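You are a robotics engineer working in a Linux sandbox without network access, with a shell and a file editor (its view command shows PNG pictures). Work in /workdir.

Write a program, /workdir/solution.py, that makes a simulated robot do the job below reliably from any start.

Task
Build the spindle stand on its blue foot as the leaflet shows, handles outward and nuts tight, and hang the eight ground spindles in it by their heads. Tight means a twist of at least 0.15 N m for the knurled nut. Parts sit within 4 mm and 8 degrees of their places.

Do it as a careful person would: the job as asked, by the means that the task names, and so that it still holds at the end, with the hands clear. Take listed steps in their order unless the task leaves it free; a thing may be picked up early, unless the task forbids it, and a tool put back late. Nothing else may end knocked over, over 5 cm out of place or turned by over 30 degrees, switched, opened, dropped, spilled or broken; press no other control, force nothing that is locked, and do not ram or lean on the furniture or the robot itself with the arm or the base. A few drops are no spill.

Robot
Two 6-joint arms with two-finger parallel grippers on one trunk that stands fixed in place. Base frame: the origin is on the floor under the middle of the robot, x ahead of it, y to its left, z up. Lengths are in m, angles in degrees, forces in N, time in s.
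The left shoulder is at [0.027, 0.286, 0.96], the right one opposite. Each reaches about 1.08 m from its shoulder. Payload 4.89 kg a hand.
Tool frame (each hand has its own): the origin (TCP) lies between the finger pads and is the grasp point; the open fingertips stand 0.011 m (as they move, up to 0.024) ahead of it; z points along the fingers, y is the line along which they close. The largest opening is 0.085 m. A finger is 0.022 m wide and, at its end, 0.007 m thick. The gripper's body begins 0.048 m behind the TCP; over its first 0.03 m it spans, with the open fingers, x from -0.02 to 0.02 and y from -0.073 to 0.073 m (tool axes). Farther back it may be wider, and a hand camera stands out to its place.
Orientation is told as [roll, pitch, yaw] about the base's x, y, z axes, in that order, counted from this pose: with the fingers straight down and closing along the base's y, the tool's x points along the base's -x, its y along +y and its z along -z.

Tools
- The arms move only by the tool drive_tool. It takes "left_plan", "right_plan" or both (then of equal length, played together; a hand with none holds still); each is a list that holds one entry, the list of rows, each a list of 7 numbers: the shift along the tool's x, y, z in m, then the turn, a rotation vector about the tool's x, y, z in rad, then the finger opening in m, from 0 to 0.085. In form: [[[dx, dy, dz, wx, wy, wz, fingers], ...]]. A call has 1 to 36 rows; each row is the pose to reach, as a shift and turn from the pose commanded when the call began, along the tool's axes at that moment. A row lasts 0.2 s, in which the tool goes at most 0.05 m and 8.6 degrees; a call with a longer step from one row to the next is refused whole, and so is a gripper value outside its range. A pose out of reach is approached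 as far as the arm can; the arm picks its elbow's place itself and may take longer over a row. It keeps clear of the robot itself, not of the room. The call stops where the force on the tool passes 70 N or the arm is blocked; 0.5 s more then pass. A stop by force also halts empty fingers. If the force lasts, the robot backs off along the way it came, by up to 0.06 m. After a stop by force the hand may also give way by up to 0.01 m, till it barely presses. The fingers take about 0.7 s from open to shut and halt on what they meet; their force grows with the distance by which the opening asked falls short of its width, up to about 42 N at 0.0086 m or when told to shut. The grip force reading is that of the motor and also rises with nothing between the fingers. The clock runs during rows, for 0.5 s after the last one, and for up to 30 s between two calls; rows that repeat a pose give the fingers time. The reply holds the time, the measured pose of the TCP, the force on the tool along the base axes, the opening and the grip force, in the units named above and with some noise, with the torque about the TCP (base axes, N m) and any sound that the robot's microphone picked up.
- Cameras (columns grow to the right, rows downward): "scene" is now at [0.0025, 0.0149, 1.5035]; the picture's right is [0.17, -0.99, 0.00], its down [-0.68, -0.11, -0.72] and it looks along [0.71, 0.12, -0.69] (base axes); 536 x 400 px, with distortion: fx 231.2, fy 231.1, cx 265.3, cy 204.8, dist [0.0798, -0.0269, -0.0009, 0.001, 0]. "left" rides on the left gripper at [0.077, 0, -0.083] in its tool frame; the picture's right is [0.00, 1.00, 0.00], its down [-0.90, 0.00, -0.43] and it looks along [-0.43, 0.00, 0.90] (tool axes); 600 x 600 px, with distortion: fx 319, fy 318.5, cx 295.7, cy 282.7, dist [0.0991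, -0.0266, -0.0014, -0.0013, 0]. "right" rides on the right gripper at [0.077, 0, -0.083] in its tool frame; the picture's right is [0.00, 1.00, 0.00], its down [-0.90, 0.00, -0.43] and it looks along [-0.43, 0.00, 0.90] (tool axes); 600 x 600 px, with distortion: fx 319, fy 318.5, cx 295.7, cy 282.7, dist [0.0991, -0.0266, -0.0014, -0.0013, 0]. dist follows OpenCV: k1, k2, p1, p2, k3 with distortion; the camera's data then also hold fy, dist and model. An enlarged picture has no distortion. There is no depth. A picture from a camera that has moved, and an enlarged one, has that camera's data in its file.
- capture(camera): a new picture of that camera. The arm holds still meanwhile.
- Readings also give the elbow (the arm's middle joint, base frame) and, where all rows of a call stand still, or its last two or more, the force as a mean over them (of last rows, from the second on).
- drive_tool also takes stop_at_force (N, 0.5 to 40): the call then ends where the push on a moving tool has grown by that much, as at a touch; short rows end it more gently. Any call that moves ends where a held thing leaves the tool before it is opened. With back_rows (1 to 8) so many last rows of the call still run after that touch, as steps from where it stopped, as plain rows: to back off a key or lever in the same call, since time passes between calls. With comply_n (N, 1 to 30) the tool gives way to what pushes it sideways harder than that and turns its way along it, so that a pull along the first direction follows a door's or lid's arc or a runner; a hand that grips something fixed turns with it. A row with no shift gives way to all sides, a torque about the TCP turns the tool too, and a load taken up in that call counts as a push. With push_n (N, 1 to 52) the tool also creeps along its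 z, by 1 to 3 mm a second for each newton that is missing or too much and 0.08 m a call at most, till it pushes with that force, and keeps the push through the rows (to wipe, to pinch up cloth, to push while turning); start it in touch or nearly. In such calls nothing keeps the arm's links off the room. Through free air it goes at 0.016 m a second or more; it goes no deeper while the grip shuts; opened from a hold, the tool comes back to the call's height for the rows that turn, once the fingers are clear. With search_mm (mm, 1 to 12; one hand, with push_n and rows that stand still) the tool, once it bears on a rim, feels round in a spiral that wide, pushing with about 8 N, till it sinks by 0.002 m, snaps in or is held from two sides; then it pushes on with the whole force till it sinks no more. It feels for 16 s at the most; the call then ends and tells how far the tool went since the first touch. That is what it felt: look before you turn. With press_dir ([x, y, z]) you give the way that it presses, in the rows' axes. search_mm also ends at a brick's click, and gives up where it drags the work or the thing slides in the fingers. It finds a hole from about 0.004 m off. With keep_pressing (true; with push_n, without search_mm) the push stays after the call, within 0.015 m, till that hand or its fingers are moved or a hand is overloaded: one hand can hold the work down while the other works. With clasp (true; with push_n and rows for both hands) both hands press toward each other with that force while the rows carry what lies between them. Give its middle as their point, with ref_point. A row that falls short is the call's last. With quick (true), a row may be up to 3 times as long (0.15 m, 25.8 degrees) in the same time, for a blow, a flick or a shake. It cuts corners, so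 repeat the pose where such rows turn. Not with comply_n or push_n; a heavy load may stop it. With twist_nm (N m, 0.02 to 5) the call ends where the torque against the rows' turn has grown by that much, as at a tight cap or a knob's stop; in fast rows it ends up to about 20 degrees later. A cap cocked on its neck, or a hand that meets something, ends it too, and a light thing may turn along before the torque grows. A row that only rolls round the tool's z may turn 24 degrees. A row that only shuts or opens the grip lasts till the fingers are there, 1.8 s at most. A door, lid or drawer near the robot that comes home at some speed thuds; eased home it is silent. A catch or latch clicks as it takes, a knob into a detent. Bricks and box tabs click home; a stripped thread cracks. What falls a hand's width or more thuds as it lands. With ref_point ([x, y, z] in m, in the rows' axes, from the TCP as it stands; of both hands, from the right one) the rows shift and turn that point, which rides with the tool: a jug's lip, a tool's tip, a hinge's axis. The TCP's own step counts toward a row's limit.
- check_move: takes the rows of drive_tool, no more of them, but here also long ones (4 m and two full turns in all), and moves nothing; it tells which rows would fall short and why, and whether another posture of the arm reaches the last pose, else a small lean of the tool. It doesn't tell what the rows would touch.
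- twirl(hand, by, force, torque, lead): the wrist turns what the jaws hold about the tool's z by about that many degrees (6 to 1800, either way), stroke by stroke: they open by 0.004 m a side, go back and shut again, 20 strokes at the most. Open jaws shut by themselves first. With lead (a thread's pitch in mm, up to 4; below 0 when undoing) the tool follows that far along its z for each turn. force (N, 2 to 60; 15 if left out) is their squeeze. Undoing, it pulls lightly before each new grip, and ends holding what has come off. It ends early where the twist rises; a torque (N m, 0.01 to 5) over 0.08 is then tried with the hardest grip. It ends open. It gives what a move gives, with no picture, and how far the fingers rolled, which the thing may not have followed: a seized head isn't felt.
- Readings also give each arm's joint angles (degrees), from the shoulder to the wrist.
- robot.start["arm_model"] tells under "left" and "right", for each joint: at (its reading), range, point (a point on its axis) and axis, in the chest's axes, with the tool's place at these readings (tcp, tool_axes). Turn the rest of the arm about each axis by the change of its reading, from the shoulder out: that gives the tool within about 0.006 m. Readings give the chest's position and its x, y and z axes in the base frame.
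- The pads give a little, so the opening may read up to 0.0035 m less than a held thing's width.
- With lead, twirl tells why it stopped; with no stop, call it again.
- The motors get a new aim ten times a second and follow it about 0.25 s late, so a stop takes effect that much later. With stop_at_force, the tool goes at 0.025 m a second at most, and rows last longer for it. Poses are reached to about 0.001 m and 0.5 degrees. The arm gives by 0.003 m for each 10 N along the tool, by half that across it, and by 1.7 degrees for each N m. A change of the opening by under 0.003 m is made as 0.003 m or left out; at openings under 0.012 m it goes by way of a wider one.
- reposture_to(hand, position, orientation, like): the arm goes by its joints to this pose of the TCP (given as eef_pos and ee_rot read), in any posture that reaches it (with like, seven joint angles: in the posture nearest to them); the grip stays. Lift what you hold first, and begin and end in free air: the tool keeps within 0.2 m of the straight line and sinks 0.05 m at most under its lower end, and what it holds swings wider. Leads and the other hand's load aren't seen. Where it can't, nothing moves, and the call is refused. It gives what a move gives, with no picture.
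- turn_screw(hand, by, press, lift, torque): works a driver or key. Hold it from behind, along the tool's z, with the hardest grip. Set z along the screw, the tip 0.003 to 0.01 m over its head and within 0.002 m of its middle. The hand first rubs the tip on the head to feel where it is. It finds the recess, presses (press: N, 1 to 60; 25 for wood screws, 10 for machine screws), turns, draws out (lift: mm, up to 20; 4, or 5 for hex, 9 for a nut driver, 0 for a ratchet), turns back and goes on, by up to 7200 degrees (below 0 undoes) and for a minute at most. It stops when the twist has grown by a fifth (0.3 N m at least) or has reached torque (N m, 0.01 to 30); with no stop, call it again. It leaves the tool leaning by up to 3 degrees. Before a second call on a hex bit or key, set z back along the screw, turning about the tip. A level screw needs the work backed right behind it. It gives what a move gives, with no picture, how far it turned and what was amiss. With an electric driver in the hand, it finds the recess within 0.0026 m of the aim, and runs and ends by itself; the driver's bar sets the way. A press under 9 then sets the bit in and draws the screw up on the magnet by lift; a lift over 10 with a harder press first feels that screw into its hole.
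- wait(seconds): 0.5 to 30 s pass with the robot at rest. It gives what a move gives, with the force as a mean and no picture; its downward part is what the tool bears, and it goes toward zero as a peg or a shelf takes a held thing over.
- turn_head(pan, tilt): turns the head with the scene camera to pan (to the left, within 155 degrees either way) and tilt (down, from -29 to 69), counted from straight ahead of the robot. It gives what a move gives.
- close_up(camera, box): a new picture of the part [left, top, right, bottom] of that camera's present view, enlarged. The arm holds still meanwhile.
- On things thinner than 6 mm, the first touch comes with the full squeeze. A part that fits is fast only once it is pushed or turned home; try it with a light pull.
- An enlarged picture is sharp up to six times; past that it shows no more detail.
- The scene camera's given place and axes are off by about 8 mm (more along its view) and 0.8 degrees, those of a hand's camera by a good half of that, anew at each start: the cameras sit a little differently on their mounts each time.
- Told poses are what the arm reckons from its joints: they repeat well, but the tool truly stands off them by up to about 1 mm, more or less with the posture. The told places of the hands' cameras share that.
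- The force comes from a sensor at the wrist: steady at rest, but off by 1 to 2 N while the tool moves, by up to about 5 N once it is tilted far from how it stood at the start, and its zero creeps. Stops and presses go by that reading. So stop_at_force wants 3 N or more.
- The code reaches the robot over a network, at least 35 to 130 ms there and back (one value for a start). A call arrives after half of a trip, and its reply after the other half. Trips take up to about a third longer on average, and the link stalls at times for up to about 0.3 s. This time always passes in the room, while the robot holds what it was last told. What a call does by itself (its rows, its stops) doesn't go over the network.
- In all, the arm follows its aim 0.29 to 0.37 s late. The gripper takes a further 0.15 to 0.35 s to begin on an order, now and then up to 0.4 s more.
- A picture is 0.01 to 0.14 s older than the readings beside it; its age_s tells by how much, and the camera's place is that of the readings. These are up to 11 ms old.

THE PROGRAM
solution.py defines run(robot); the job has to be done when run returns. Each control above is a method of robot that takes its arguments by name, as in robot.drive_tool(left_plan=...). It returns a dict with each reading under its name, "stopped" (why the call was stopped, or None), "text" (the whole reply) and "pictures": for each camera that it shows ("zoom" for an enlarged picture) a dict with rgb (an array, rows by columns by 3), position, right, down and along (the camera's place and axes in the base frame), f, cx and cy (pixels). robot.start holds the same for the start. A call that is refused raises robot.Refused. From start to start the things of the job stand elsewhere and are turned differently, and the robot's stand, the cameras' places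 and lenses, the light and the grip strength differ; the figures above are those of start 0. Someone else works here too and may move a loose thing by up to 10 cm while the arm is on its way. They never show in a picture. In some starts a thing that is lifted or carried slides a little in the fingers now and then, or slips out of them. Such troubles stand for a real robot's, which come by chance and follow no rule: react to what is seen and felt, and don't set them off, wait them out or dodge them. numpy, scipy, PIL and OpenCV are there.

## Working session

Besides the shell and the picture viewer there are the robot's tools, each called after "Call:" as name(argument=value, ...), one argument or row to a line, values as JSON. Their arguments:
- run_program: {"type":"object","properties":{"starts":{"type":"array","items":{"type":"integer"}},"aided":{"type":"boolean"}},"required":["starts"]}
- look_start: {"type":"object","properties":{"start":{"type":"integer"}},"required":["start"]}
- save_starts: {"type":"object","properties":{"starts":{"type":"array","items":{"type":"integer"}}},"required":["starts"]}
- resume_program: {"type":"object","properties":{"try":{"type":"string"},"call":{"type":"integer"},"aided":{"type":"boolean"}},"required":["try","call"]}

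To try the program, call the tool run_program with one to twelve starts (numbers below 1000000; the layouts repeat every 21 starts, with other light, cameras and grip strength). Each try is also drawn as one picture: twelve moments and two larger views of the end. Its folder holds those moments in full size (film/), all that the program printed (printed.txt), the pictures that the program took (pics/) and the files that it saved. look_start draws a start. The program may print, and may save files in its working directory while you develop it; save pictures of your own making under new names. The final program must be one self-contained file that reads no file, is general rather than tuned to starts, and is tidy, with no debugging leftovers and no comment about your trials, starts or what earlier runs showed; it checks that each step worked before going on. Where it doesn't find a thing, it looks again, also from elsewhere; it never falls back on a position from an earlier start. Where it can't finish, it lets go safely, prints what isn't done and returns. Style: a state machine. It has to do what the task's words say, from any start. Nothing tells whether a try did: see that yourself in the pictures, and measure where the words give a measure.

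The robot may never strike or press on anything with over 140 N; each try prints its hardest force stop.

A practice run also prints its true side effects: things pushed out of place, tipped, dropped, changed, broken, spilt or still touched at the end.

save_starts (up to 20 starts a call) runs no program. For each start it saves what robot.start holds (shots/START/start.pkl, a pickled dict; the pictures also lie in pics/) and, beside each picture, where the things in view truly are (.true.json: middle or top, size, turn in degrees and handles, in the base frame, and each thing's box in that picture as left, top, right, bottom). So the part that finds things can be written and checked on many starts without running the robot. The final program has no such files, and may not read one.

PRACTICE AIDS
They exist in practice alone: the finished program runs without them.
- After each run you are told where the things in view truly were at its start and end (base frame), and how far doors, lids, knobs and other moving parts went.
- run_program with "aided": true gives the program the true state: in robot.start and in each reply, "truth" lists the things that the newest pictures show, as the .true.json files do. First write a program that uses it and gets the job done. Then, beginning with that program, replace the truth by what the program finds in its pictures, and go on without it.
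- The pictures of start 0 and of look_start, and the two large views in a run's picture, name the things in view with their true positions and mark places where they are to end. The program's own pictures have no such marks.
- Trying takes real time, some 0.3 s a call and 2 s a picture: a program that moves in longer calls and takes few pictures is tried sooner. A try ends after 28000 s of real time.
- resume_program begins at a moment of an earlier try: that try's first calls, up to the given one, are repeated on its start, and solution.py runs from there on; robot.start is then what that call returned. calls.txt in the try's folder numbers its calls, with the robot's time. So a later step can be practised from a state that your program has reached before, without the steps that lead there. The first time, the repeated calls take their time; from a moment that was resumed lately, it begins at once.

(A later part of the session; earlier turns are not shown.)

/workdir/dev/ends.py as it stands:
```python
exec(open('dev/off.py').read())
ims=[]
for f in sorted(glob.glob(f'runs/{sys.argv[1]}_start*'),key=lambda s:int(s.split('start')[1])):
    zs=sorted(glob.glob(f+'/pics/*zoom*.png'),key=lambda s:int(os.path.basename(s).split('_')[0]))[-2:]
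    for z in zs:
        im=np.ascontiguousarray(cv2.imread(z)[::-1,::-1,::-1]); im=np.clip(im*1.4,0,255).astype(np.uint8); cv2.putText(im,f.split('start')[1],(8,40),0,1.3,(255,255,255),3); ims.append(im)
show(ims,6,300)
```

Call:
run_program(
  starts=[440,441,442,443,444,445,446,447,448,449,450,451],
)

```text
start 440: the program ran to its end; ended at 2003 s after 817 calls; force stops 0; side effects: none; picture: runs/059_start440/film.png
truly, at the start (base frame, m): stand foot middle [0.753, 0.111, 0.757], turned -151.0 degrees; hole plate middle [0.835, 0.467, 0.775], turned -84.0 degrees; lifting handle middle [0.676, 0.521, 0.754], turned -118.0 degrees; lifting handle middle [0.7, 0.354, 0.754], turned -41.0 degrees; stand leg middle [0.723, -0.09, 0.83], turned -88.0 degrees; stand leg middle [0.725, -0.15, 0.83], turned -88.0 degrees; stand leg middle [0.727, -0.21, 0.83], turned -88.0 degrees; stand leg middle [0.729, -0.27, 0.83], turned -88.0 degrees; ground spindle middle [0.842, -0.064, 0.772], turned -88.0 degrees; ground spindle middle [0.843, -0.096, 0.772], turned -88.0 degrees; ground spindle middle [0.844, -0.128, 0.772], turned -88.0 degrees; ground spindle middle [0.845, -0.16, 0.772], turned -88.0 degrees; ground spindle middle [0.846, -0.192, 0.772], turned -88.0 degrees; ground spindle middle [0.848, -0.224, 0.772], turned -88.0 degrees; ground spindle middle [0.849, -0.256, 0.772], turned -88.0 degrees; ground spindle middle [0.85, -0.288, 0.772], turned -88.0 degrees
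truly, at the end (base frame, m): stand foot middle [0.717, 0.137, 0.757], turned -90.0 degrees; hole plate middle [0.717, 0.136, 0.877], turned -90.0 degrees; lifting handle middle [0.716, 0.247, 0.884], turned 90.0 degrees; lifting handle middle [0.718, 0.026, 0.884], turned -90.0 degrees; stand leg middle [0.767, 0.232, 0.824], turned -1.0 degrees; stand leg middle [0.767, 0.042, 0.824], turned -1.0 degrees; stand leg middle [0.666, 0.232, 0.824], turned -1.0 degrees; stand leg middle [0.667, 0.042, 0.824], turned -91.0 degrees; ground spindle middle [0.739, 0.191, 0.836], turned -1.0 degrees; ground spindle middle [0.738, 0.155, 0.836], turned 11.0 degrees; ground spindle middle [0.739, 0.119, 0.836], turned 6.0 degrees; ground spindle middle [0.74, 0.083, 0.836], turned -3.0 degrees; ground spindle middle [0.694, 0.19, 0.836], turned -4.0 degrees; ground spindle middle [0.695, 0.155, 0.836], turned -5.0 degrees; ground spindle middle [0.695, 0.119, 0.836], turned -5.0 degrees; ground spindle middle [0.696, 0.083, 0.836], turned -1.0 degrees

start 441: the program ran to its end; ended at 3340 s after 1697 calls; force stops 0; side effects: none; picture: runs/059_start441/film.png
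truly, at the start (base frame, m): stand foot middle [0.812, 0.118, 0.757], turned -110.0 degrees; hole plate middle [0.883, 0.45, 0.775], turned -84.0 degrees; lifting handle middle [0.703, 0.542, 0.754], turned -136.0 degrees; lifting handle middle [0.737, 0.363, 0.754], turned -84.0 degrees; stand leg middle [0.77, -0.094, 0.83], turned -89.0 degrees; stand leg middle [0.772, -0.154, 0.83], turned -89.0 degrees; stand leg middle [0.773, -0.214, 0.83], turned -89.0 degrees; stand leg middle [0.775, -0.274, 0.83], turned -89.0 degrees; ground spindle middle [0.89, -0.069, 0.772], turned -89.0 degrees; ground spindle middle [0.89, -0.101, 0.772], turned -89.0 degrees; ground spindle middle [0.891, -0.133, 0.772], turned -89.0 degrees; ground spindle middle [0.892, -0.165, 0.772], turned -89.0 degrees; ground spindle middle [0.893, -0.197, 0.772], turned -89.0 degrees; ground spindle middle [0.893, -0.229, 0.772], turned -89.0 degrees; ground spindle middle [0.894, -0.261, 0.772], turned -89.0 degrees; ground spindle middle [0.895, -0.293, 0.772], turned -89.0 degrees
truly, at the end (base frame, m): stand foot middle [0.745, 0.128, 0.757], turned -90.0 degrees; hole plate middle [0.744, 0.129, 0.877], turned -90.0 degrees; lifting handle middle [0.744, 0.239, 0.884], turned 90.0 degrees; lifting handle middle [0.744, 0.018, 0.884], turned -90.0 degrees; stand leg middle [0.795, 0.224, 0.824], turned 0.0 degrees; stand leg middle [0.795, 0.034, 0.824], turned -1.0 degrees; stand leg middle [0.695, 0.223, 0.824], turned -1.0 degrees; stand leg middle [0.695, 0.033, 0.824], turned -92.0 degrees; ground spindle middle [0.766, 0.183, 0.836], turned 0.0 degrees; ground spindle middle [0.766, 0.147, 0.836], turned 11.0 degrees; ground spindle middle [0.767, 0.11, 0.836], turned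 4.0 degrees; ground spindle middle [0.766, 0.074, 0.836], turned 2.0 degrees; ground spindle middle [0.723, 0.183, 0.836], turned 3.0 degrees; ground spindle middle [0.788, -0.08, 0.754], turned 2.0 degrees; ground spindle middle [0.723, 0.146, 0.836], turned 0.0 degrees; ground spindle middle [0.723, 0.111, 0.836], turned 7.0 degrees
PASS_SPINDLE: the right arm was stopped: stopped in row 17 (right hand): the held thing left the tool; the commanded pose is now the measured one
PICK_UP_SPINDLE: a spindle was not found
PICK_UP_SPINDLE: there is no way to take hold of the spindle
PICK_UP_SPINDLE: a spindle was not found
PICK_UP_SPINDLE: the fingers could not take hold
PICK_UP_SPINDLE: a spindle was not found
PICK_UP_SPINDLE: a spindle was not found
PICK_UP_SPINDLE: a spindle was not found
PICK_UP_SPINDLE: a spindle was not found
PICK_UP_SPINDLE: a spindle was not found
Not done: 1 x spindle

start 442: the program ran to its end; ended at 2033 s after 843 calls; force stops 0; side effects: none; picture: runs/059_start442/film.png
truly, at the start (base frame, m): stand foot middle [0.782, 0.113, 0.757], turned 154.0 degrees; hole plate middle [0.846, 0.438, 0.775], turned -86.0 degrees; lifting handle middle [0.637, 0.563, 0.754], turned -140.0 degrees; lifting handle middle [0.714, 0.402, 0.754], turned -82.0 degrees; stand leg middle [0.715, -0.09, 0.83], turned -90.0 degrees; stand leg middle [0.715, -0.15, 0.83], turned -90.0 degrees; stand leg middle [0.715, -0.21, 0.83], turned -90.0 degrees; stand leg middle [0.715, -0.27, 0.83], turned -90.0 degrees; ground spindle middle [0.835, -0.068, 0.772], turned -90.0 degrees; ground spindle middle [0.835, -0.1, 0.772], turned -90.0 degrees; ground spindle middle [0.835, -0.132, 0.772], turned -90.0 degrees; ground spindle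 middle [0.835, -0.164, 0.772], turned -90.0 degrees; ground spindle middle [0.835, -0.196, 0.772], turned -90.0 degrees; ground spindle middle [0.835, -0.228, 0.772], turned -90.0 degrees; ground spindle middle [0.835, -0.26, 0.772], turned -90.0 degrees; ground spindle middle [0.835, -0.292, 0.772], turned -90.0 degrees
truly, at the end (base frame, m): stand foot middle [0.717, 0.125, 0.757], turned 90.0 degrees; hole plate middle [0.718, 0.125, 0.877], turned -90.0 degrees; lifting handle middle [0.718, 0.236, 0.884], turned 90.0 degrees; lifting handle middle [0.718, 0.014, 0.884], turned -90.0 degrees; stand leg middle [0.767, 0.22, 0.824], turned -1.0 degrees; stand leg middle [0.767, 0.029, 0.824], turned -2.0 degrees; stand leg middle [0.668, 0.22, 0.824], turned -2.0 degrees; stand leg middle [0.667, 0.03, 0.824], turned -92.0 degrees; ground spindle middle [0.741, 0.179, 0.836], turned 3.0 degrees; ground spindle middle [0.74, 0.144, 0.836], turned 4.0 degrees; ground spindle middle [0.74, 0.108, 0.836], turned 1.0 degrees; ground spindle middle [0.74, 0.071, 0.836], turned 4.0 degrees; ground spindle middle [0.697, 0.18, 0.836], turned 6.0 degrees; ground spindle middle [0.696, 0.143, 0.836], turned 3.0 degrees; ground spindle middle [0.696, 0.107, 0.836], turned 1.0 degrees; ground spindle middle [0.696, 0.072, 0.836], turned -7.0 degrees
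PLACE_FOOT: the foot is no longer where it was

start 443: the program ran to its end; ended at 2199 s after 980 calls; force stops 0; side effects: none; picture: runs/059_start443/film.png
truly, at the start (base frame, m): stand foot middle [0.805, 0.167, 0.757], turned 117.0 degrees; hole plate middle [0.881, 0.471, 0.775], turned -90.0 degrees; lifting handle middle [0.695, 0.621, 0.753], turned 175.0 degrees; lifting handle middle [0.726, 0.401, 0.754], turned -90.0 degrees; stand leg middle [0.794, -0.057, 0.83], turned -93.0 degrees; stand leg middle [0.792, -0.116, 0.83], turned -93.0 degrees; stand leg middle [0.789, -0.176, 0.83], turned -93.0 degrees; stand leg middle [0.786, -0.236, 0.83], turned -93.0 degrees; ground spindle middle [0.915, -0.04, 0.772], turned -93.0 degrees; ground spindle middle [0.914, -0.072, 0.772], turned -93.0 degrees; ground spindle middle [0.912, -0.104, 0.772], turned -93.0 degrees; ground spindle middle [0.911, -0.136, 0.772], turned -93.0 degrees; ground spindle middle [0.909, -0.168, 0.772], turned -93.0 degrees; ground spindle middle [0.908, -0.2, 0.772], turned -93.0 degrees; ground spindle middle [0.906, -0.232, 0.772], turned -93.0 degrees; ground spindle middle [0.905, -0.264, 0.772], turned -93.0 degrees
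truly, at the end (base frame, m): stand foot middle [0.748, 0.16, 0.757], turned 90.0 degrees; hole plate middle [0.748, 0.16, 0.877], turned -90.0 degrees; lifting handle middle [0.748, 0.27, 0.884], turned 90.0 degrees; lifting handle middle [0.747, 0.049, 0.884], turned -91.0 degrees; stand leg middle [0.798, 0.254, 0.824], turned 0.0 degrees; stand leg middle [0.797, 0.064, 0.824], turned -1.0 degrees; stand leg middle [0.698, 0.255, 0.824], turned -2.0 degrees; stand leg middle [0.697, 0.065, 0.824], turned -91.0 degrees; ground spindle middle [0.771, 0.214, 0.836], turned -7.0 degrees; ground spindle middle [0.771, 0.178, 0.836], turned -1.0 degrees; ground spindle middle [0.77, 0.141, 0.836], turned -2.0 degrees; ground spindle middle [0.77, 0.105, 0.836], turned 0.0 degrees; ground spindle middle [0.727, 0.215, 0.836], turned -1.0 degrees; ground spindle middle [0.726, 0.177, 0.836], turned -1.0 degrees; ground spindle middle [0.726, 0.142, 0.836], turned -2.0 degrees; ground spindle middle [0.726, 0.105, 0.836], turned -5.0 degrees
FETCH_HANDLE: the handle is no longer where it was
TURN_NUT: the right arm was stopped: stopped in row 15 (right hand): the held thing left the tool; the commanded pose is now the measured one
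SET_NUT: the left arm was stopped: stopped in row 10 (left hand): the held thing left the tool; the commanded pose is now the measured one

start 444: the program ran to its end; ended at 1853 s after 759 calls; force stops 0; side effects: none; picture: runs/059_start444/film.png
truly, at the start (base frame, m): stand foot middle [0.75, 0.158, 0.757], turned 154.0 degrees; hole plate middle [0.885, 0.483, 0.775], turned -92.0 degrees; lifting handle middle [0.71, 0.598, 0.754], turned 57.0 degrees; lifting handle middle [0.735, 0.383, 0.754], turned 123.0 degrees; stand leg middle [0.715, -0.04, 0.83], turned -90.0 degrees; stand leg middle [0.715, -0.1, 0.83], turned -90.0 degrees; stand leg middle [0.715, -0.16, 0.83], turned -90.0 degrees; stand leg middle [0.715, -0.22, 0.83], turned -90.0 degrees; ground spindle middle [0.835, -0.018, 0.772], turned -90.0 degrees; ground spindle middle [0.835, -0.05, 0.772], turned -90.0 degrees; ground spindle middle [0.835, -0.082, 0.772], turned -90.0 degrees; ground spindle middle [0.835, -0.114, 0.772], turned -90.0 degrees; ground spindle middle [0.835, -0.146, 0.772], turned -90.0 degrees; ground spindle middle [0.835, -0.178, 0.772], turned -90.0 degrees; ground spindle middle [0.835, -0.21, 0.772], turned -90.0 degrees; ground spindle middle [0.835, -0.242, 0.772], turned -90.0 degrees
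truly, at the end (base frame, m): stand foot middle [0.726, 0.174, 0.757], turned 90.0 degrees; hole plate middle [0.726, 0.174, 0.877], turned -90.0 degrees; lifting handle middle [0.727, 0.063, 0.884], turned -90.0 degrees; lifting handle middle [0.726, 0.285, 0.884], turned 90.0 degrees; stand leg middle [0.777, 0.269, 0.824], turned 0.0 degrees; stand leg middle [0.676, 0.269, 0.824], turned -1.0 degrees; stand leg middle [0.676, 0.079, 0.824], turned -92.0 degrees; ground spindle middle [0.748, 0.228, 0.836], turned 11.0 degrees; ground spindle middle [0.748, 0.193, 0.836], turned 6.0 degrees; ground spindle middle [0.749, 0.156, 0.836], turned 5.0 degrees; ground spindle middle [0.748, 0.12, 0.836], turned 11.0 degrees; ground spindle middle [0.705, 0.229, 0.836], turned 6.0 degrees; ground spindle middle [0.704, 0.193, 0.836], turned 9.0 degrees; ground spindle middle [0.705, 0.156, 0.836], turned 9.0 degrees; ground spindle middle [0.704, 0.12, 0.836], turned 3.0 degrees; knurled nut middle [0.777, 0.269, 0.897], turned 67.0 degrees

start 445: the program ran to its end; ended at 1987 s after 857 calls; force stops 0; side effects: none; picture: runs/059_start445/film.png
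truly, at the start (base frame, m): stand foot middle [0.828, 0.169, 0.757], turned 28.0 degrees; hole plate middle [0.957, 0.514, 0.775], turned -89.0 degrees; lifting handle middle [0.777, 0.53, 0.754], turned -90.0 degrees; lifting handle middle [0.804, 0.44, 0.754], turned -89.0 degrees; stand leg middle [0.779, -0.046, 0.83], turned -98.0 degrees; stand leg middle [0.77, -0.105, 0.83], turned -98.0 degrees; stand leg middle [0.761, -0.165, 0.83], turned -98.0 degrees; stand leg middle [0.752, -0.224, 0.83], turned -98.0 degrees; ground spindle middle [0.9, -0.042, 0.772], turned -98.0 degrees; ground spindle middle [0.896, -0.073, 0.772], turned -98.0 degrees; ground spindle middle [0.891, -0.105, 0.772], turned -98.0 degrees; ground spindle middle [0.886, -0.137, 0.772], turned -98.0 degrees; ground spindle middle [0.882, -0.168, 0.772], turned -98.0 degrees; ground spindle middle [0.877, -0.2, 0.772], turned -98.0 degrees; ground spindle middle [0.872, -0.232, 0.772], turned -98.0 degrees; ground spindle middle [0.868, -0.263, 0.772], turned -98.0 degrees
truly, at the end (base frame, m): stand foot middle [0.739, 0.185, 0.757], turned 90.0 degrees; hole plate middle [0.739, 0.185, 0.877], turned -90.0 degrees; lifting handle middle [0.739, 0.296, 0.884], turned 90.0 degrees; lifting handle middle [0.739, 0.074, 0.884], turned -90.0 degrees; stand leg middle [0.79, 0.28, 0.824], turned -2.0 degrees; stand leg middle [0.689, 0.28, 0.824], turned -2.0 degrees; stand leg middle [0.689, 0.091, 0.824], turned -91.0 degrees; ground spindle middle [0.761, 0.239, 0.836], turned 3.0 degrees; ground spindle middle [0.761, 0.203, 0.836], turned -1.0 degrees; ground spindle middle [0.762, 0.167, 0.836], turned 1.0 degrees; ground spindle middle [0.761, 0.132, 0.836], turned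 -1.0 degrees; ground spindle middle [0.716, 0.239, 0.836], turned 4.0 degrees; ground spindle middle [0.717, 0.202, 0.836], turned -1.0 degrees; ground spindle middle [0.717, 0.167, 0.836], turned -1.0 degrees; ground spindle middle [0.718, 0.13, 0.836], turned 10.0 degrees; knurled nut middle [0.79, 0.28, 0.897], turned -118.0 degrees
FETCH_NUT: the nut is no longer where it was

start 446: the program ran to its end; ended at 2087 s after 874 calls; force stops 0; side effects: none; picture: runs/059_start446/film.png
truly, at the start (base frame, m): stand foot middle [0.824, 0.244, 0.757], turned 16.0 degrees; hole plate middle [0.894, 0.516, 0.775], turned -94.0 degrees; lifting handle middle [0.667, 0.63, 0.753], turned -6.0 degrees; lifting handle middle [0.787, 0.509, 0.754], turned 177.0 degrees; stand leg middle [0.765, 0.01, 0.83], turned -90.0 degrees; stand leg middle [0.765, -0.05, 0.83], turned -90.0 degrees; stand leg middle [0.765, -0.11, 0.83], turned -90.0 degrees; stand leg middle [0.765, -0.17, 0.83], turned -90.0 degrees; ground spindle middle [0.885, 0.032, 0.772], turned -90.0 degrees; ground spindle middle [0.885, 0.0, 0.772], turned -90.0 degrees; ground spindle middle [0.885, -0.032, 0.772], turned -90.0 degrees; ground spindle middle [0.885, -0.064, 0.772], turned -90.0 degrees; ground spindle middle [0.885, -0.096, 0.772], turned -90.0 degrees; ground spindle middle [0.885, -0.128, 0.772], turned -90.0 degrees; ground spindle middle [0.885, -0.16, 0.772], turned -90.0 degrees; ground spindle middle [0.885, -0.192, 0.772], turned -90.0 degrees
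truly, at the end (base frame, m): stand foot middle [0.75, 0.223, 0.757], turned 90.0 degrees; hole plate middle [0.75, 0.222, 0.877], turned -90.0 degrees; lifting handle middle [0.749, 0.112, 0.884], turned -90.0 degrees; lifting handle middle [0.75, 0.333, 0.884], turned 91.0 degrees; stand leg middle [0.8, 0.317, 0.824], turned -1.0 degrees; stand leg middle [0.7, 0.318, 0.824], turned -2.0 degrees; stand leg middle [0.7, 0.128, 0.824], turned -92.0 degrees; ground spindle middle [0.773, 0.276, 0.836], turned 7.0 degrees; ground spindle middle [0.772, 0.241, 0.836], turned 12.0 degrees; ground spindle middle [0.772, 0.205, 0.836], turned 9.0 degrees; ground spindle middle [0.772, 0.168, 0.836], turned 3.0 degrees; ground spindle middle [0.729, 0.276, 0.836], turned 10.0 degrees; ground spindle middle [0.728, 0.241, 0.836], turned 8.0 degrees; ground spindle middle [0.728, 0.204, 0.836], turned 2.0 degrees; ground spindle middle [0.728, 0.169, 0.836], turned 10.0 degrees; knurled nut middle [0.8, 0.317, 0.897], turned 45.0 degrees
PASS_SPINDLE: the left arm was stopped: stopped in row 9 (right hand): the held thing left the tool; the commanded pose is now the measured one

start 447: the program ran to its end; ended at 1960 s after 831 calls; force stops 0; side effects: none; picture: runs/059_start447/film.png
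truly, at the start (base frame, m): stand foot middle [0.696, 0.176, 0.757], turned 176.0 degrees; hole plate middle [0.787, 0.529, 0.775], turned -88.0 degrees; lifting handle middle [0.675, 0.611, 0.754], turned 36.0 degrees; lifting handle middle [0.637, 0.37, 0.752], turned 7.0 degrees; stand leg middle [0.709, 0.005, 0.83], turned -92.0 degrees; stand leg middle [0.708, -0.055, 0.83], turned -92.0 degrees; stand leg middle [0.706, -0.115, 0.83], turned -92.0 degrees; stand leg middle [0.704, -0.175, 0.83], turned -92.0 degrees; ground spindle middle [0.83, 0.024, 0.772], turned -92.0 degrees; ground spindle middle [0.829, -0.008, 0.772], turned -92.0 degrees; ground spindle middle [0.828, -0.04, 0.772], turned -92.0 degrees; ground spindle middle [0.827, -0.072, 0.772], turned -92.0 degrees; ground spindle middle [0.826, -0.104, 0.772], turned -92.0 degrees; ground spindle middle [0.826, -0.136, 0.772], turned -92.0 degrees; ground spindle middle [0.825, -0.168, 0.772], turned -92.0 degrees; ground spindle middle [0.824, -0.2, 0.772], turned -92.0 degrees
truly, at the end (base frame, m): stand foot middle [0.717, 0.218, 0.757], turned 90.0 degrees; hole plate middle [0.717, 0.217, 0.877], turned -90.0 degrees; lifting handle middle [0.716, 0.328, 0.884], turned 91.0 degrees; lifting handle middle [0.718, 0.107, 0.884], turned -89.0 degrees; stand leg middle [0.767, 0.313, 0.824], turned -1.0 degrees; stand leg middle [0.667, 0.313, 0.824], turned -1.0 degrees; stand leg middle [0.668, 0.122, 0.824], turned -91.0 degrees; ground spindle middle [0.739, 0.272, 0.836], turned 1.0 degrees; ground spindle middle [0.739, 0.236, 0.836], turned 1.0 degrees; ground spindle middle [0.738, 0.2, 0.836], turned 7.0 degrees; ground spindle middle [0.739, 0.164, 0.836], turned -1.0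 degrees; ground spindle middle [0.695, 0.271, 0.836], turned 3.0 degrees; ground spindle middle [0.695, 0.235, 0.836], turned -5.0 degrees; ground spindle middle [0.695, 0.2, 0.836], turned 1.0 degrees; ground spindle middle [0.695, 0.163, 0.836], turned 3.0 degrees; knurled nut middle [0.767, 0.313, 0.897], turned -68.0 degrees
PLACE_FOOT: the foot did not get all the way: stopped in row 34 (left hand): the held thing left the tool; the commanded pose is now the measured one
PLACE_FOOT: the foot did not get all the way: stopped in row 9 (left hand): the held thing left the tool; the commanded pose is now the measured one

start 448: the program ran to its end; ended at 2107 s after 861 calls; force stops 0; side effects: none; picture: runs/059_start448/film.png
truly, at the start (base frame, m): stand foot middle [0.878, 0.189, 0.757], turned -93.0 degrees; hole plate middle [0.9, 0.506, 0.775], turned -95.0 degrees; lifting handle middle [0.738, 0.618, 0.754], turned 49.0 degrees; lifting handle middle [0.727, 0.38, 0.754], turned -16.0 degrees; stand leg middle [0.759, -0.032, 0.83], turned -83.0 degrees; stand leg middle [0.766, -0.091, 0.83], turned -83.0 degrees; stand leg middle [0.773, -0.151, 0.83], turned -83.0 degrees; stand leg middle [0.78, -0.21, 0.83], turned -83.0 degrees; ground spindle middle [0.875, 0.004, 0.772], turned -83.0 degrees; ground spindle middle [0.879, -0.027, 0.772], turned -83.0 degrees; ground spindle middle [0.883, -0.059, 0.772], turned -83.0 degrees; ground spindle middle [0.887, -0.091, 0.772], turned -83.0 degrees; ground spindle middle [0.89, -0.123, 0.772], turned -83.0 degrees; ground spindle middle [0.894, -0.155, 0.772], turned -83.0 degrees; ground spindle middle [0.898, -0.186, 0.772], turned -83.0 degrees; ground spindle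 middle [0.902, -0.218, 0.772], turned -83.0 degrees
truly, at the end (base frame, m): stand foot middle [0.745, 0.177, 0.757], turned -90.0 degrees; hole plate middle [0.745, 0.177, 0.877], turned -89.0 degrees; lifting handle middle [0.746, 0.066, 0.884], turned -90.0 degrees; lifting handle middle [0.744, 0.288, 0.884], turned 91.0 degrees; stand leg middle [0.795, 0.272, 0.824], turned -1.0 degrees; stand leg middle [0.694, 0.272, 0.824], turned -1.0 degrees; stand leg middle [0.696, 0.082, 0.824], turned -91.0 degrees; ground spindle middle [0.766, 0.232, 0.836], turned 2.0 degrees; ground spindle middle [0.766, 0.194, 0.836], turned 0.0 degrees; ground spindle middle [0.767, 0.159, 0.836], turned -4.0 degrees; ground spindle middle [0.768, 0.122, 0.836], turned -1.0 degrees; ground spindle middle [0.722, 0.231, 0.836], turned 1.0 degrees; ground spindle middle [0.723, 0.195, 0.836], turned 0.0 degrees; ground spindle middle [0.723, 0.158, 0.836], turned -1.0 degrees; ground spindle middle [0.723, 0.123, 0.836], turned -6.0 degrees; knurled nut middle [0.795, 0.272, 0.897], turned -161.0 degrees
FETCH_NUT: the nut has left the hand

start 449: the program ran to its end; ended at 2040 s after 839 calls; force stops 0; side effects: none; picture: runs/059_start449/film.png
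truly, at the start (base frame, m): stand foot middle [0.832, 0.227, 0.757], turned -160.0 degrees; hole plate middle [0.9, 0.572, 0.775], turned -86.0 degrees; lifting handle middle [0.716, 0.672, 0.754], turned 88.0 degrees; lifting handle middle [0.75, 0.491, 0.754], turned -86.0 degrees; stand leg middle [0.765, 0.01, 0.83], turned -90.0 degrees; stand leg middle [0.765, -0.05, 0.83], turned -90.0 degrees; stand leg middle [0.765, -0.11, 0.83], turned -90.0 degrees; stand leg middle [0.765, -0.17, 0.83], turned -90.0 degrees; ground spindle middle [0.885, 0.032, 0.772], turned -90.0 degrees; ground spindle middle [0.885, 0.0, 0.772], turned -90.0 degrees; ground spindle middle [0.885, -0.032, 0.772], turned -90.0 degrees; ground spindle middle [0.885, -0.064, 0.772], turned -90.0 degrees; ground spindle middle [0.885, -0.096, 0.772], turned -90.0 degrees; ground spindle middle [0.885, -0.128, 0.772], turned -90.0 degrees; ground spindle middle [0.885, -0.16, 0.772], turned -90.0 degrees; ground spindle middle [0.885, -0.192, 0.772], turned -90.0 degrees
truly, at the end (base frame, m): stand foot middle [0.747, 0.238, 0.757], turned -90.0 degrees; hole plate middle [0.747, 0.238, 0.877], turned -90.0 degrees; lifting handle middle [0.747, 0.349, 0.884], turned 90.0 degrees; lifting handle middle [0.747, 0.127, 0.884], turned -90.0 degrees; stand leg middle [0.797, 0.333, 0.824], turned -2.0 degrees; stand leg middle [0.697, 0.333, 0.824], turned -1.0 degrees; stand leg middle [0.697, 0.143, 0.824], turned -92.0 degrees; ground spindle middle [0.769, 0.292, 0.836], turned 6.0 degrees; ground spindle middle [0.77, 0.257, 0.836], turned 7.0 degrees; ground spindle middle [0.769, 0.22, 0.836], turned 11.0 degrees; ground spindle middle [0.77, 0.185, 0.836], turned 4.0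 degrees; ground spindle middle [0.726, 0.292, 0.836], turned 1.0 degrees; ground spindle middle [0.726, 0.257, 0.836], turned 0.0 degrees; ground spindle middle [0.726, 0.22, 0.836], turned 4.0 degrees; ground spindle middle [0.724, 0.185, 0.836], turned 2.0 degrees; knurled nut middle [0.798, 0.333, 0.897], turned 80.0 degrees

start 450: the program ran to its end; ended at 2122 s after 884 calls; force stops 0; side effects: none; picture: runs/059_start450/film.png
truly, at the start (base frame, m): stand foot middle [0.744, 0.143, 0.757], turned 6.0 degrees; hole plate middle [0.85, 0.442, 0.775], turned -86.0 degrees; lifting handle middle [0.699, 0.466, 0.754], turned 76.0 degrees; lifting handle middle [0.7, 0.361, 0.754], turned -86.0 degrees; stand leg middle [0.727, -0.079, 0.83], turned -82.0 degrees; stand leg middle [0.735, -0.138, 0.83], turned -82.0 degrees; stand leg middle [0.744, -0.197, 0.83], turned -82.0 degrees; stand leg middle [0.752, -0.257, 0.83], turned -82.0 degrees; ground spindle middle [0.843, -0.04, 0.772], turned -82.0 degrees; ground spindle middle [0.847, -0.071, 0.772], turned -82.0 degrees; ground spindle middle [0.852, -0.103, 0.772], turned -82.0 degrees; ground spindle middle [0.856, -0.135, 0.772], turned -82.0 degrees; ground spindle middle [0.861, -0.166, 0.772], turned -82.0 degrees; ground spindle middle [0.865, -0.198, 0.772], turned -82.0 degrees; ground spindle middle [0.87, -0.23, 0.772], turned -82.0 degrees; ground spindle middle [0.874, -0.261, 0.772], turned -82.0 degrees
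truly, at the end (base frame, m): stand foot middle [0.737, 0.132, 0.757], turned 89.0 degrees; hole plate middle [0.736, 0.131, 0.877], turned -91.0 degrees; lifting handle middle [0.737, 0.242, 0.884], turned 89.0 degrees; lifting handle middle [0.735, 0.021, 0.884], turned -91.0 degrees; stand leg middle [0.788, 0.226, 0.824], turned -2.0 degrees; stand leg middle [0.785, 0.036, 0.824], turned -2.0 degrees; stand leg middle [0.688, 0.227, 0.824], turned -3.0 degrees; stand leg middle [0.686, 0.037, 0.824], turned -92.0 degrees; ground spindle middle [0.758, 0.185, 0.836], turned -2.0 degrees; ground spindle middle [0.758, 0.149, 0.836], turned 1.0 degrees; ground spindle middle [0.758, 0.113, 0.836], turned 7.0 degrees; ground spindle middle [0.758, 0.078, 0.836], turned -2.0 degrees; ground spindle middle [0.715, 0.186, 0.836], turned -3.0 degrees; ground spindle middle [0.714, 0.15, 0.836], turned -3.0 degrees; ground spindle middle [0.714, 0.113, 0.836], turned -10.0 degrees; ground spindle middle [0.714, 0.078, 0.836], turned -4.0 degrees
TURN_NUT: the right arm was stopped: stopped in row 13 (right hand): the held thing left the tool; the commanded pose is now the measured one

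start 451: the program ran to its end; ended at 1862 s after 809 calls; force stops 0; side effects: none; picture: runs/059_start451/film.png
truly, at the start (base frame, m): stand foot middle [0.755, 0.131, 0.757], turned -87.0 degrees; hole plate middle [0.824, 0.461, 0.775], turned -88.0 degrees; lifting handle middle [0.614, 0.505, 0.754], turned 143.0 degrees; lifting handle middle [0.671, 0.351, 0.754], turned -82.0 degrees; stand leg middle [0.663, -0.093, 0.83], turned -93.0 degrees; stand leg middle [0.659, -0.153, 0.83], turned -93.0 degrees; stand leg middle [0.656, -0.213, 0.83], turned -93.0 degrees; stand leg middle [0.653, -0.273, 0.83], turned -93.0 degrees; ground spindle middle [0.784, -0.077, 0.772], turned -93.0 degrees; ground spindle middle [0.782, -0.109, 0.772], turned -93.0 degrees; ground spindle middle [0.78, -0.141, 0.772], turned -93.0 degrees; ground spindle middle [0.779, -0.173, 0.772], turned -93.0 degrees; ground spindle middle [0.777, -0.205, 0.772], turned -93.0 degrees; ground spindle middle [0.775, -0.237, 0.772], turned -93.0 degrees; ground spindle middle [0.774, -0.269, 0.772], turned -93.0 degrees; ground spindle middle [0.772, -0.301, 0.772], turned -93.0 degrees
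truly, at the end (base frame, m): stand foot middle [0.662, 0.136, 0.757], turned -82.0 degrees; hole plate middle [0.662, 0.136, 0.877], turned -81.0 degrees; lifting handle middle [0.679, 0.026, 0.884], turned -81.0 degrees; lifting handle middle [0.646, 0.246, 0.884], turned 99.0 degrees; stand leg middle [0.698, 0.238, 0.824], turned 7.0 degrees; stand leg middle [0.726, 0.05, 0.824], turned 7.0 degrees; stand leg middle [0.599, 0.223, 0.824], turned 7.0 degrees; stand leg middle [0.627, 0.035, 0.824], turned -83.0 degrees; ground spindle middle [0.677, 0.192, 0.836], turned 1.0 degrees; ground spindle middle [0.682, 0.157, 0.836], turned 19.0 degrees; ground spindle middle [0.687, 0.121, 0.836], turned 2.0 degrees; ground spindle middle [0.693, 0.086, 0.836], turned 1.0 degrees; ground spindle middle [0.633, 0.186, 0.836], turned 3.0 degrees; ground spindle middle [0.638, 0.15, 0.836], turned 2.0 degrees; ground spindle middle [0.644, 0.115, 0.836], turned 5.0 degrees; ground spindle middle [0.649, 0.079, 0.836], turned 2.0 degrees
```

```bash
cd /workdir && cmp solution.py final_059.py && echo same; python3 dev/ends.py 059; ls runs/059_start441 | head; ls runs/059_start441/pics | wc -l; cat runs/059_start441/printed.txt
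```

```text
same
calls.txt
film
film.png
pics
printed.txt
solution.py
872
PASS_SPINDLE: the right arm was stopped: stopped in row 17 (right hand): the held thing left the tool; the commanded pose is now the measured one
PICK_UP_SPINDLE: a spindle was not found
PICK_UP_SPINDLE: there is no way to take hold of the spindle
PICK_UP_SPINDLE: a spindle was not found
PICK_UP_SPINDLE: the fingers could not take hold
PICK_UP_SPINDLE: a spindle was not found
PICK_UP_SPINDLE: a spindle was not found
PICK_UP_SPINDLE: a spindle was not found
PICK_UP_SPINDLE: a spindle was not found
PICK_UP_SPINDLE: a spindle was not found
Not done: 1 x spindle
```

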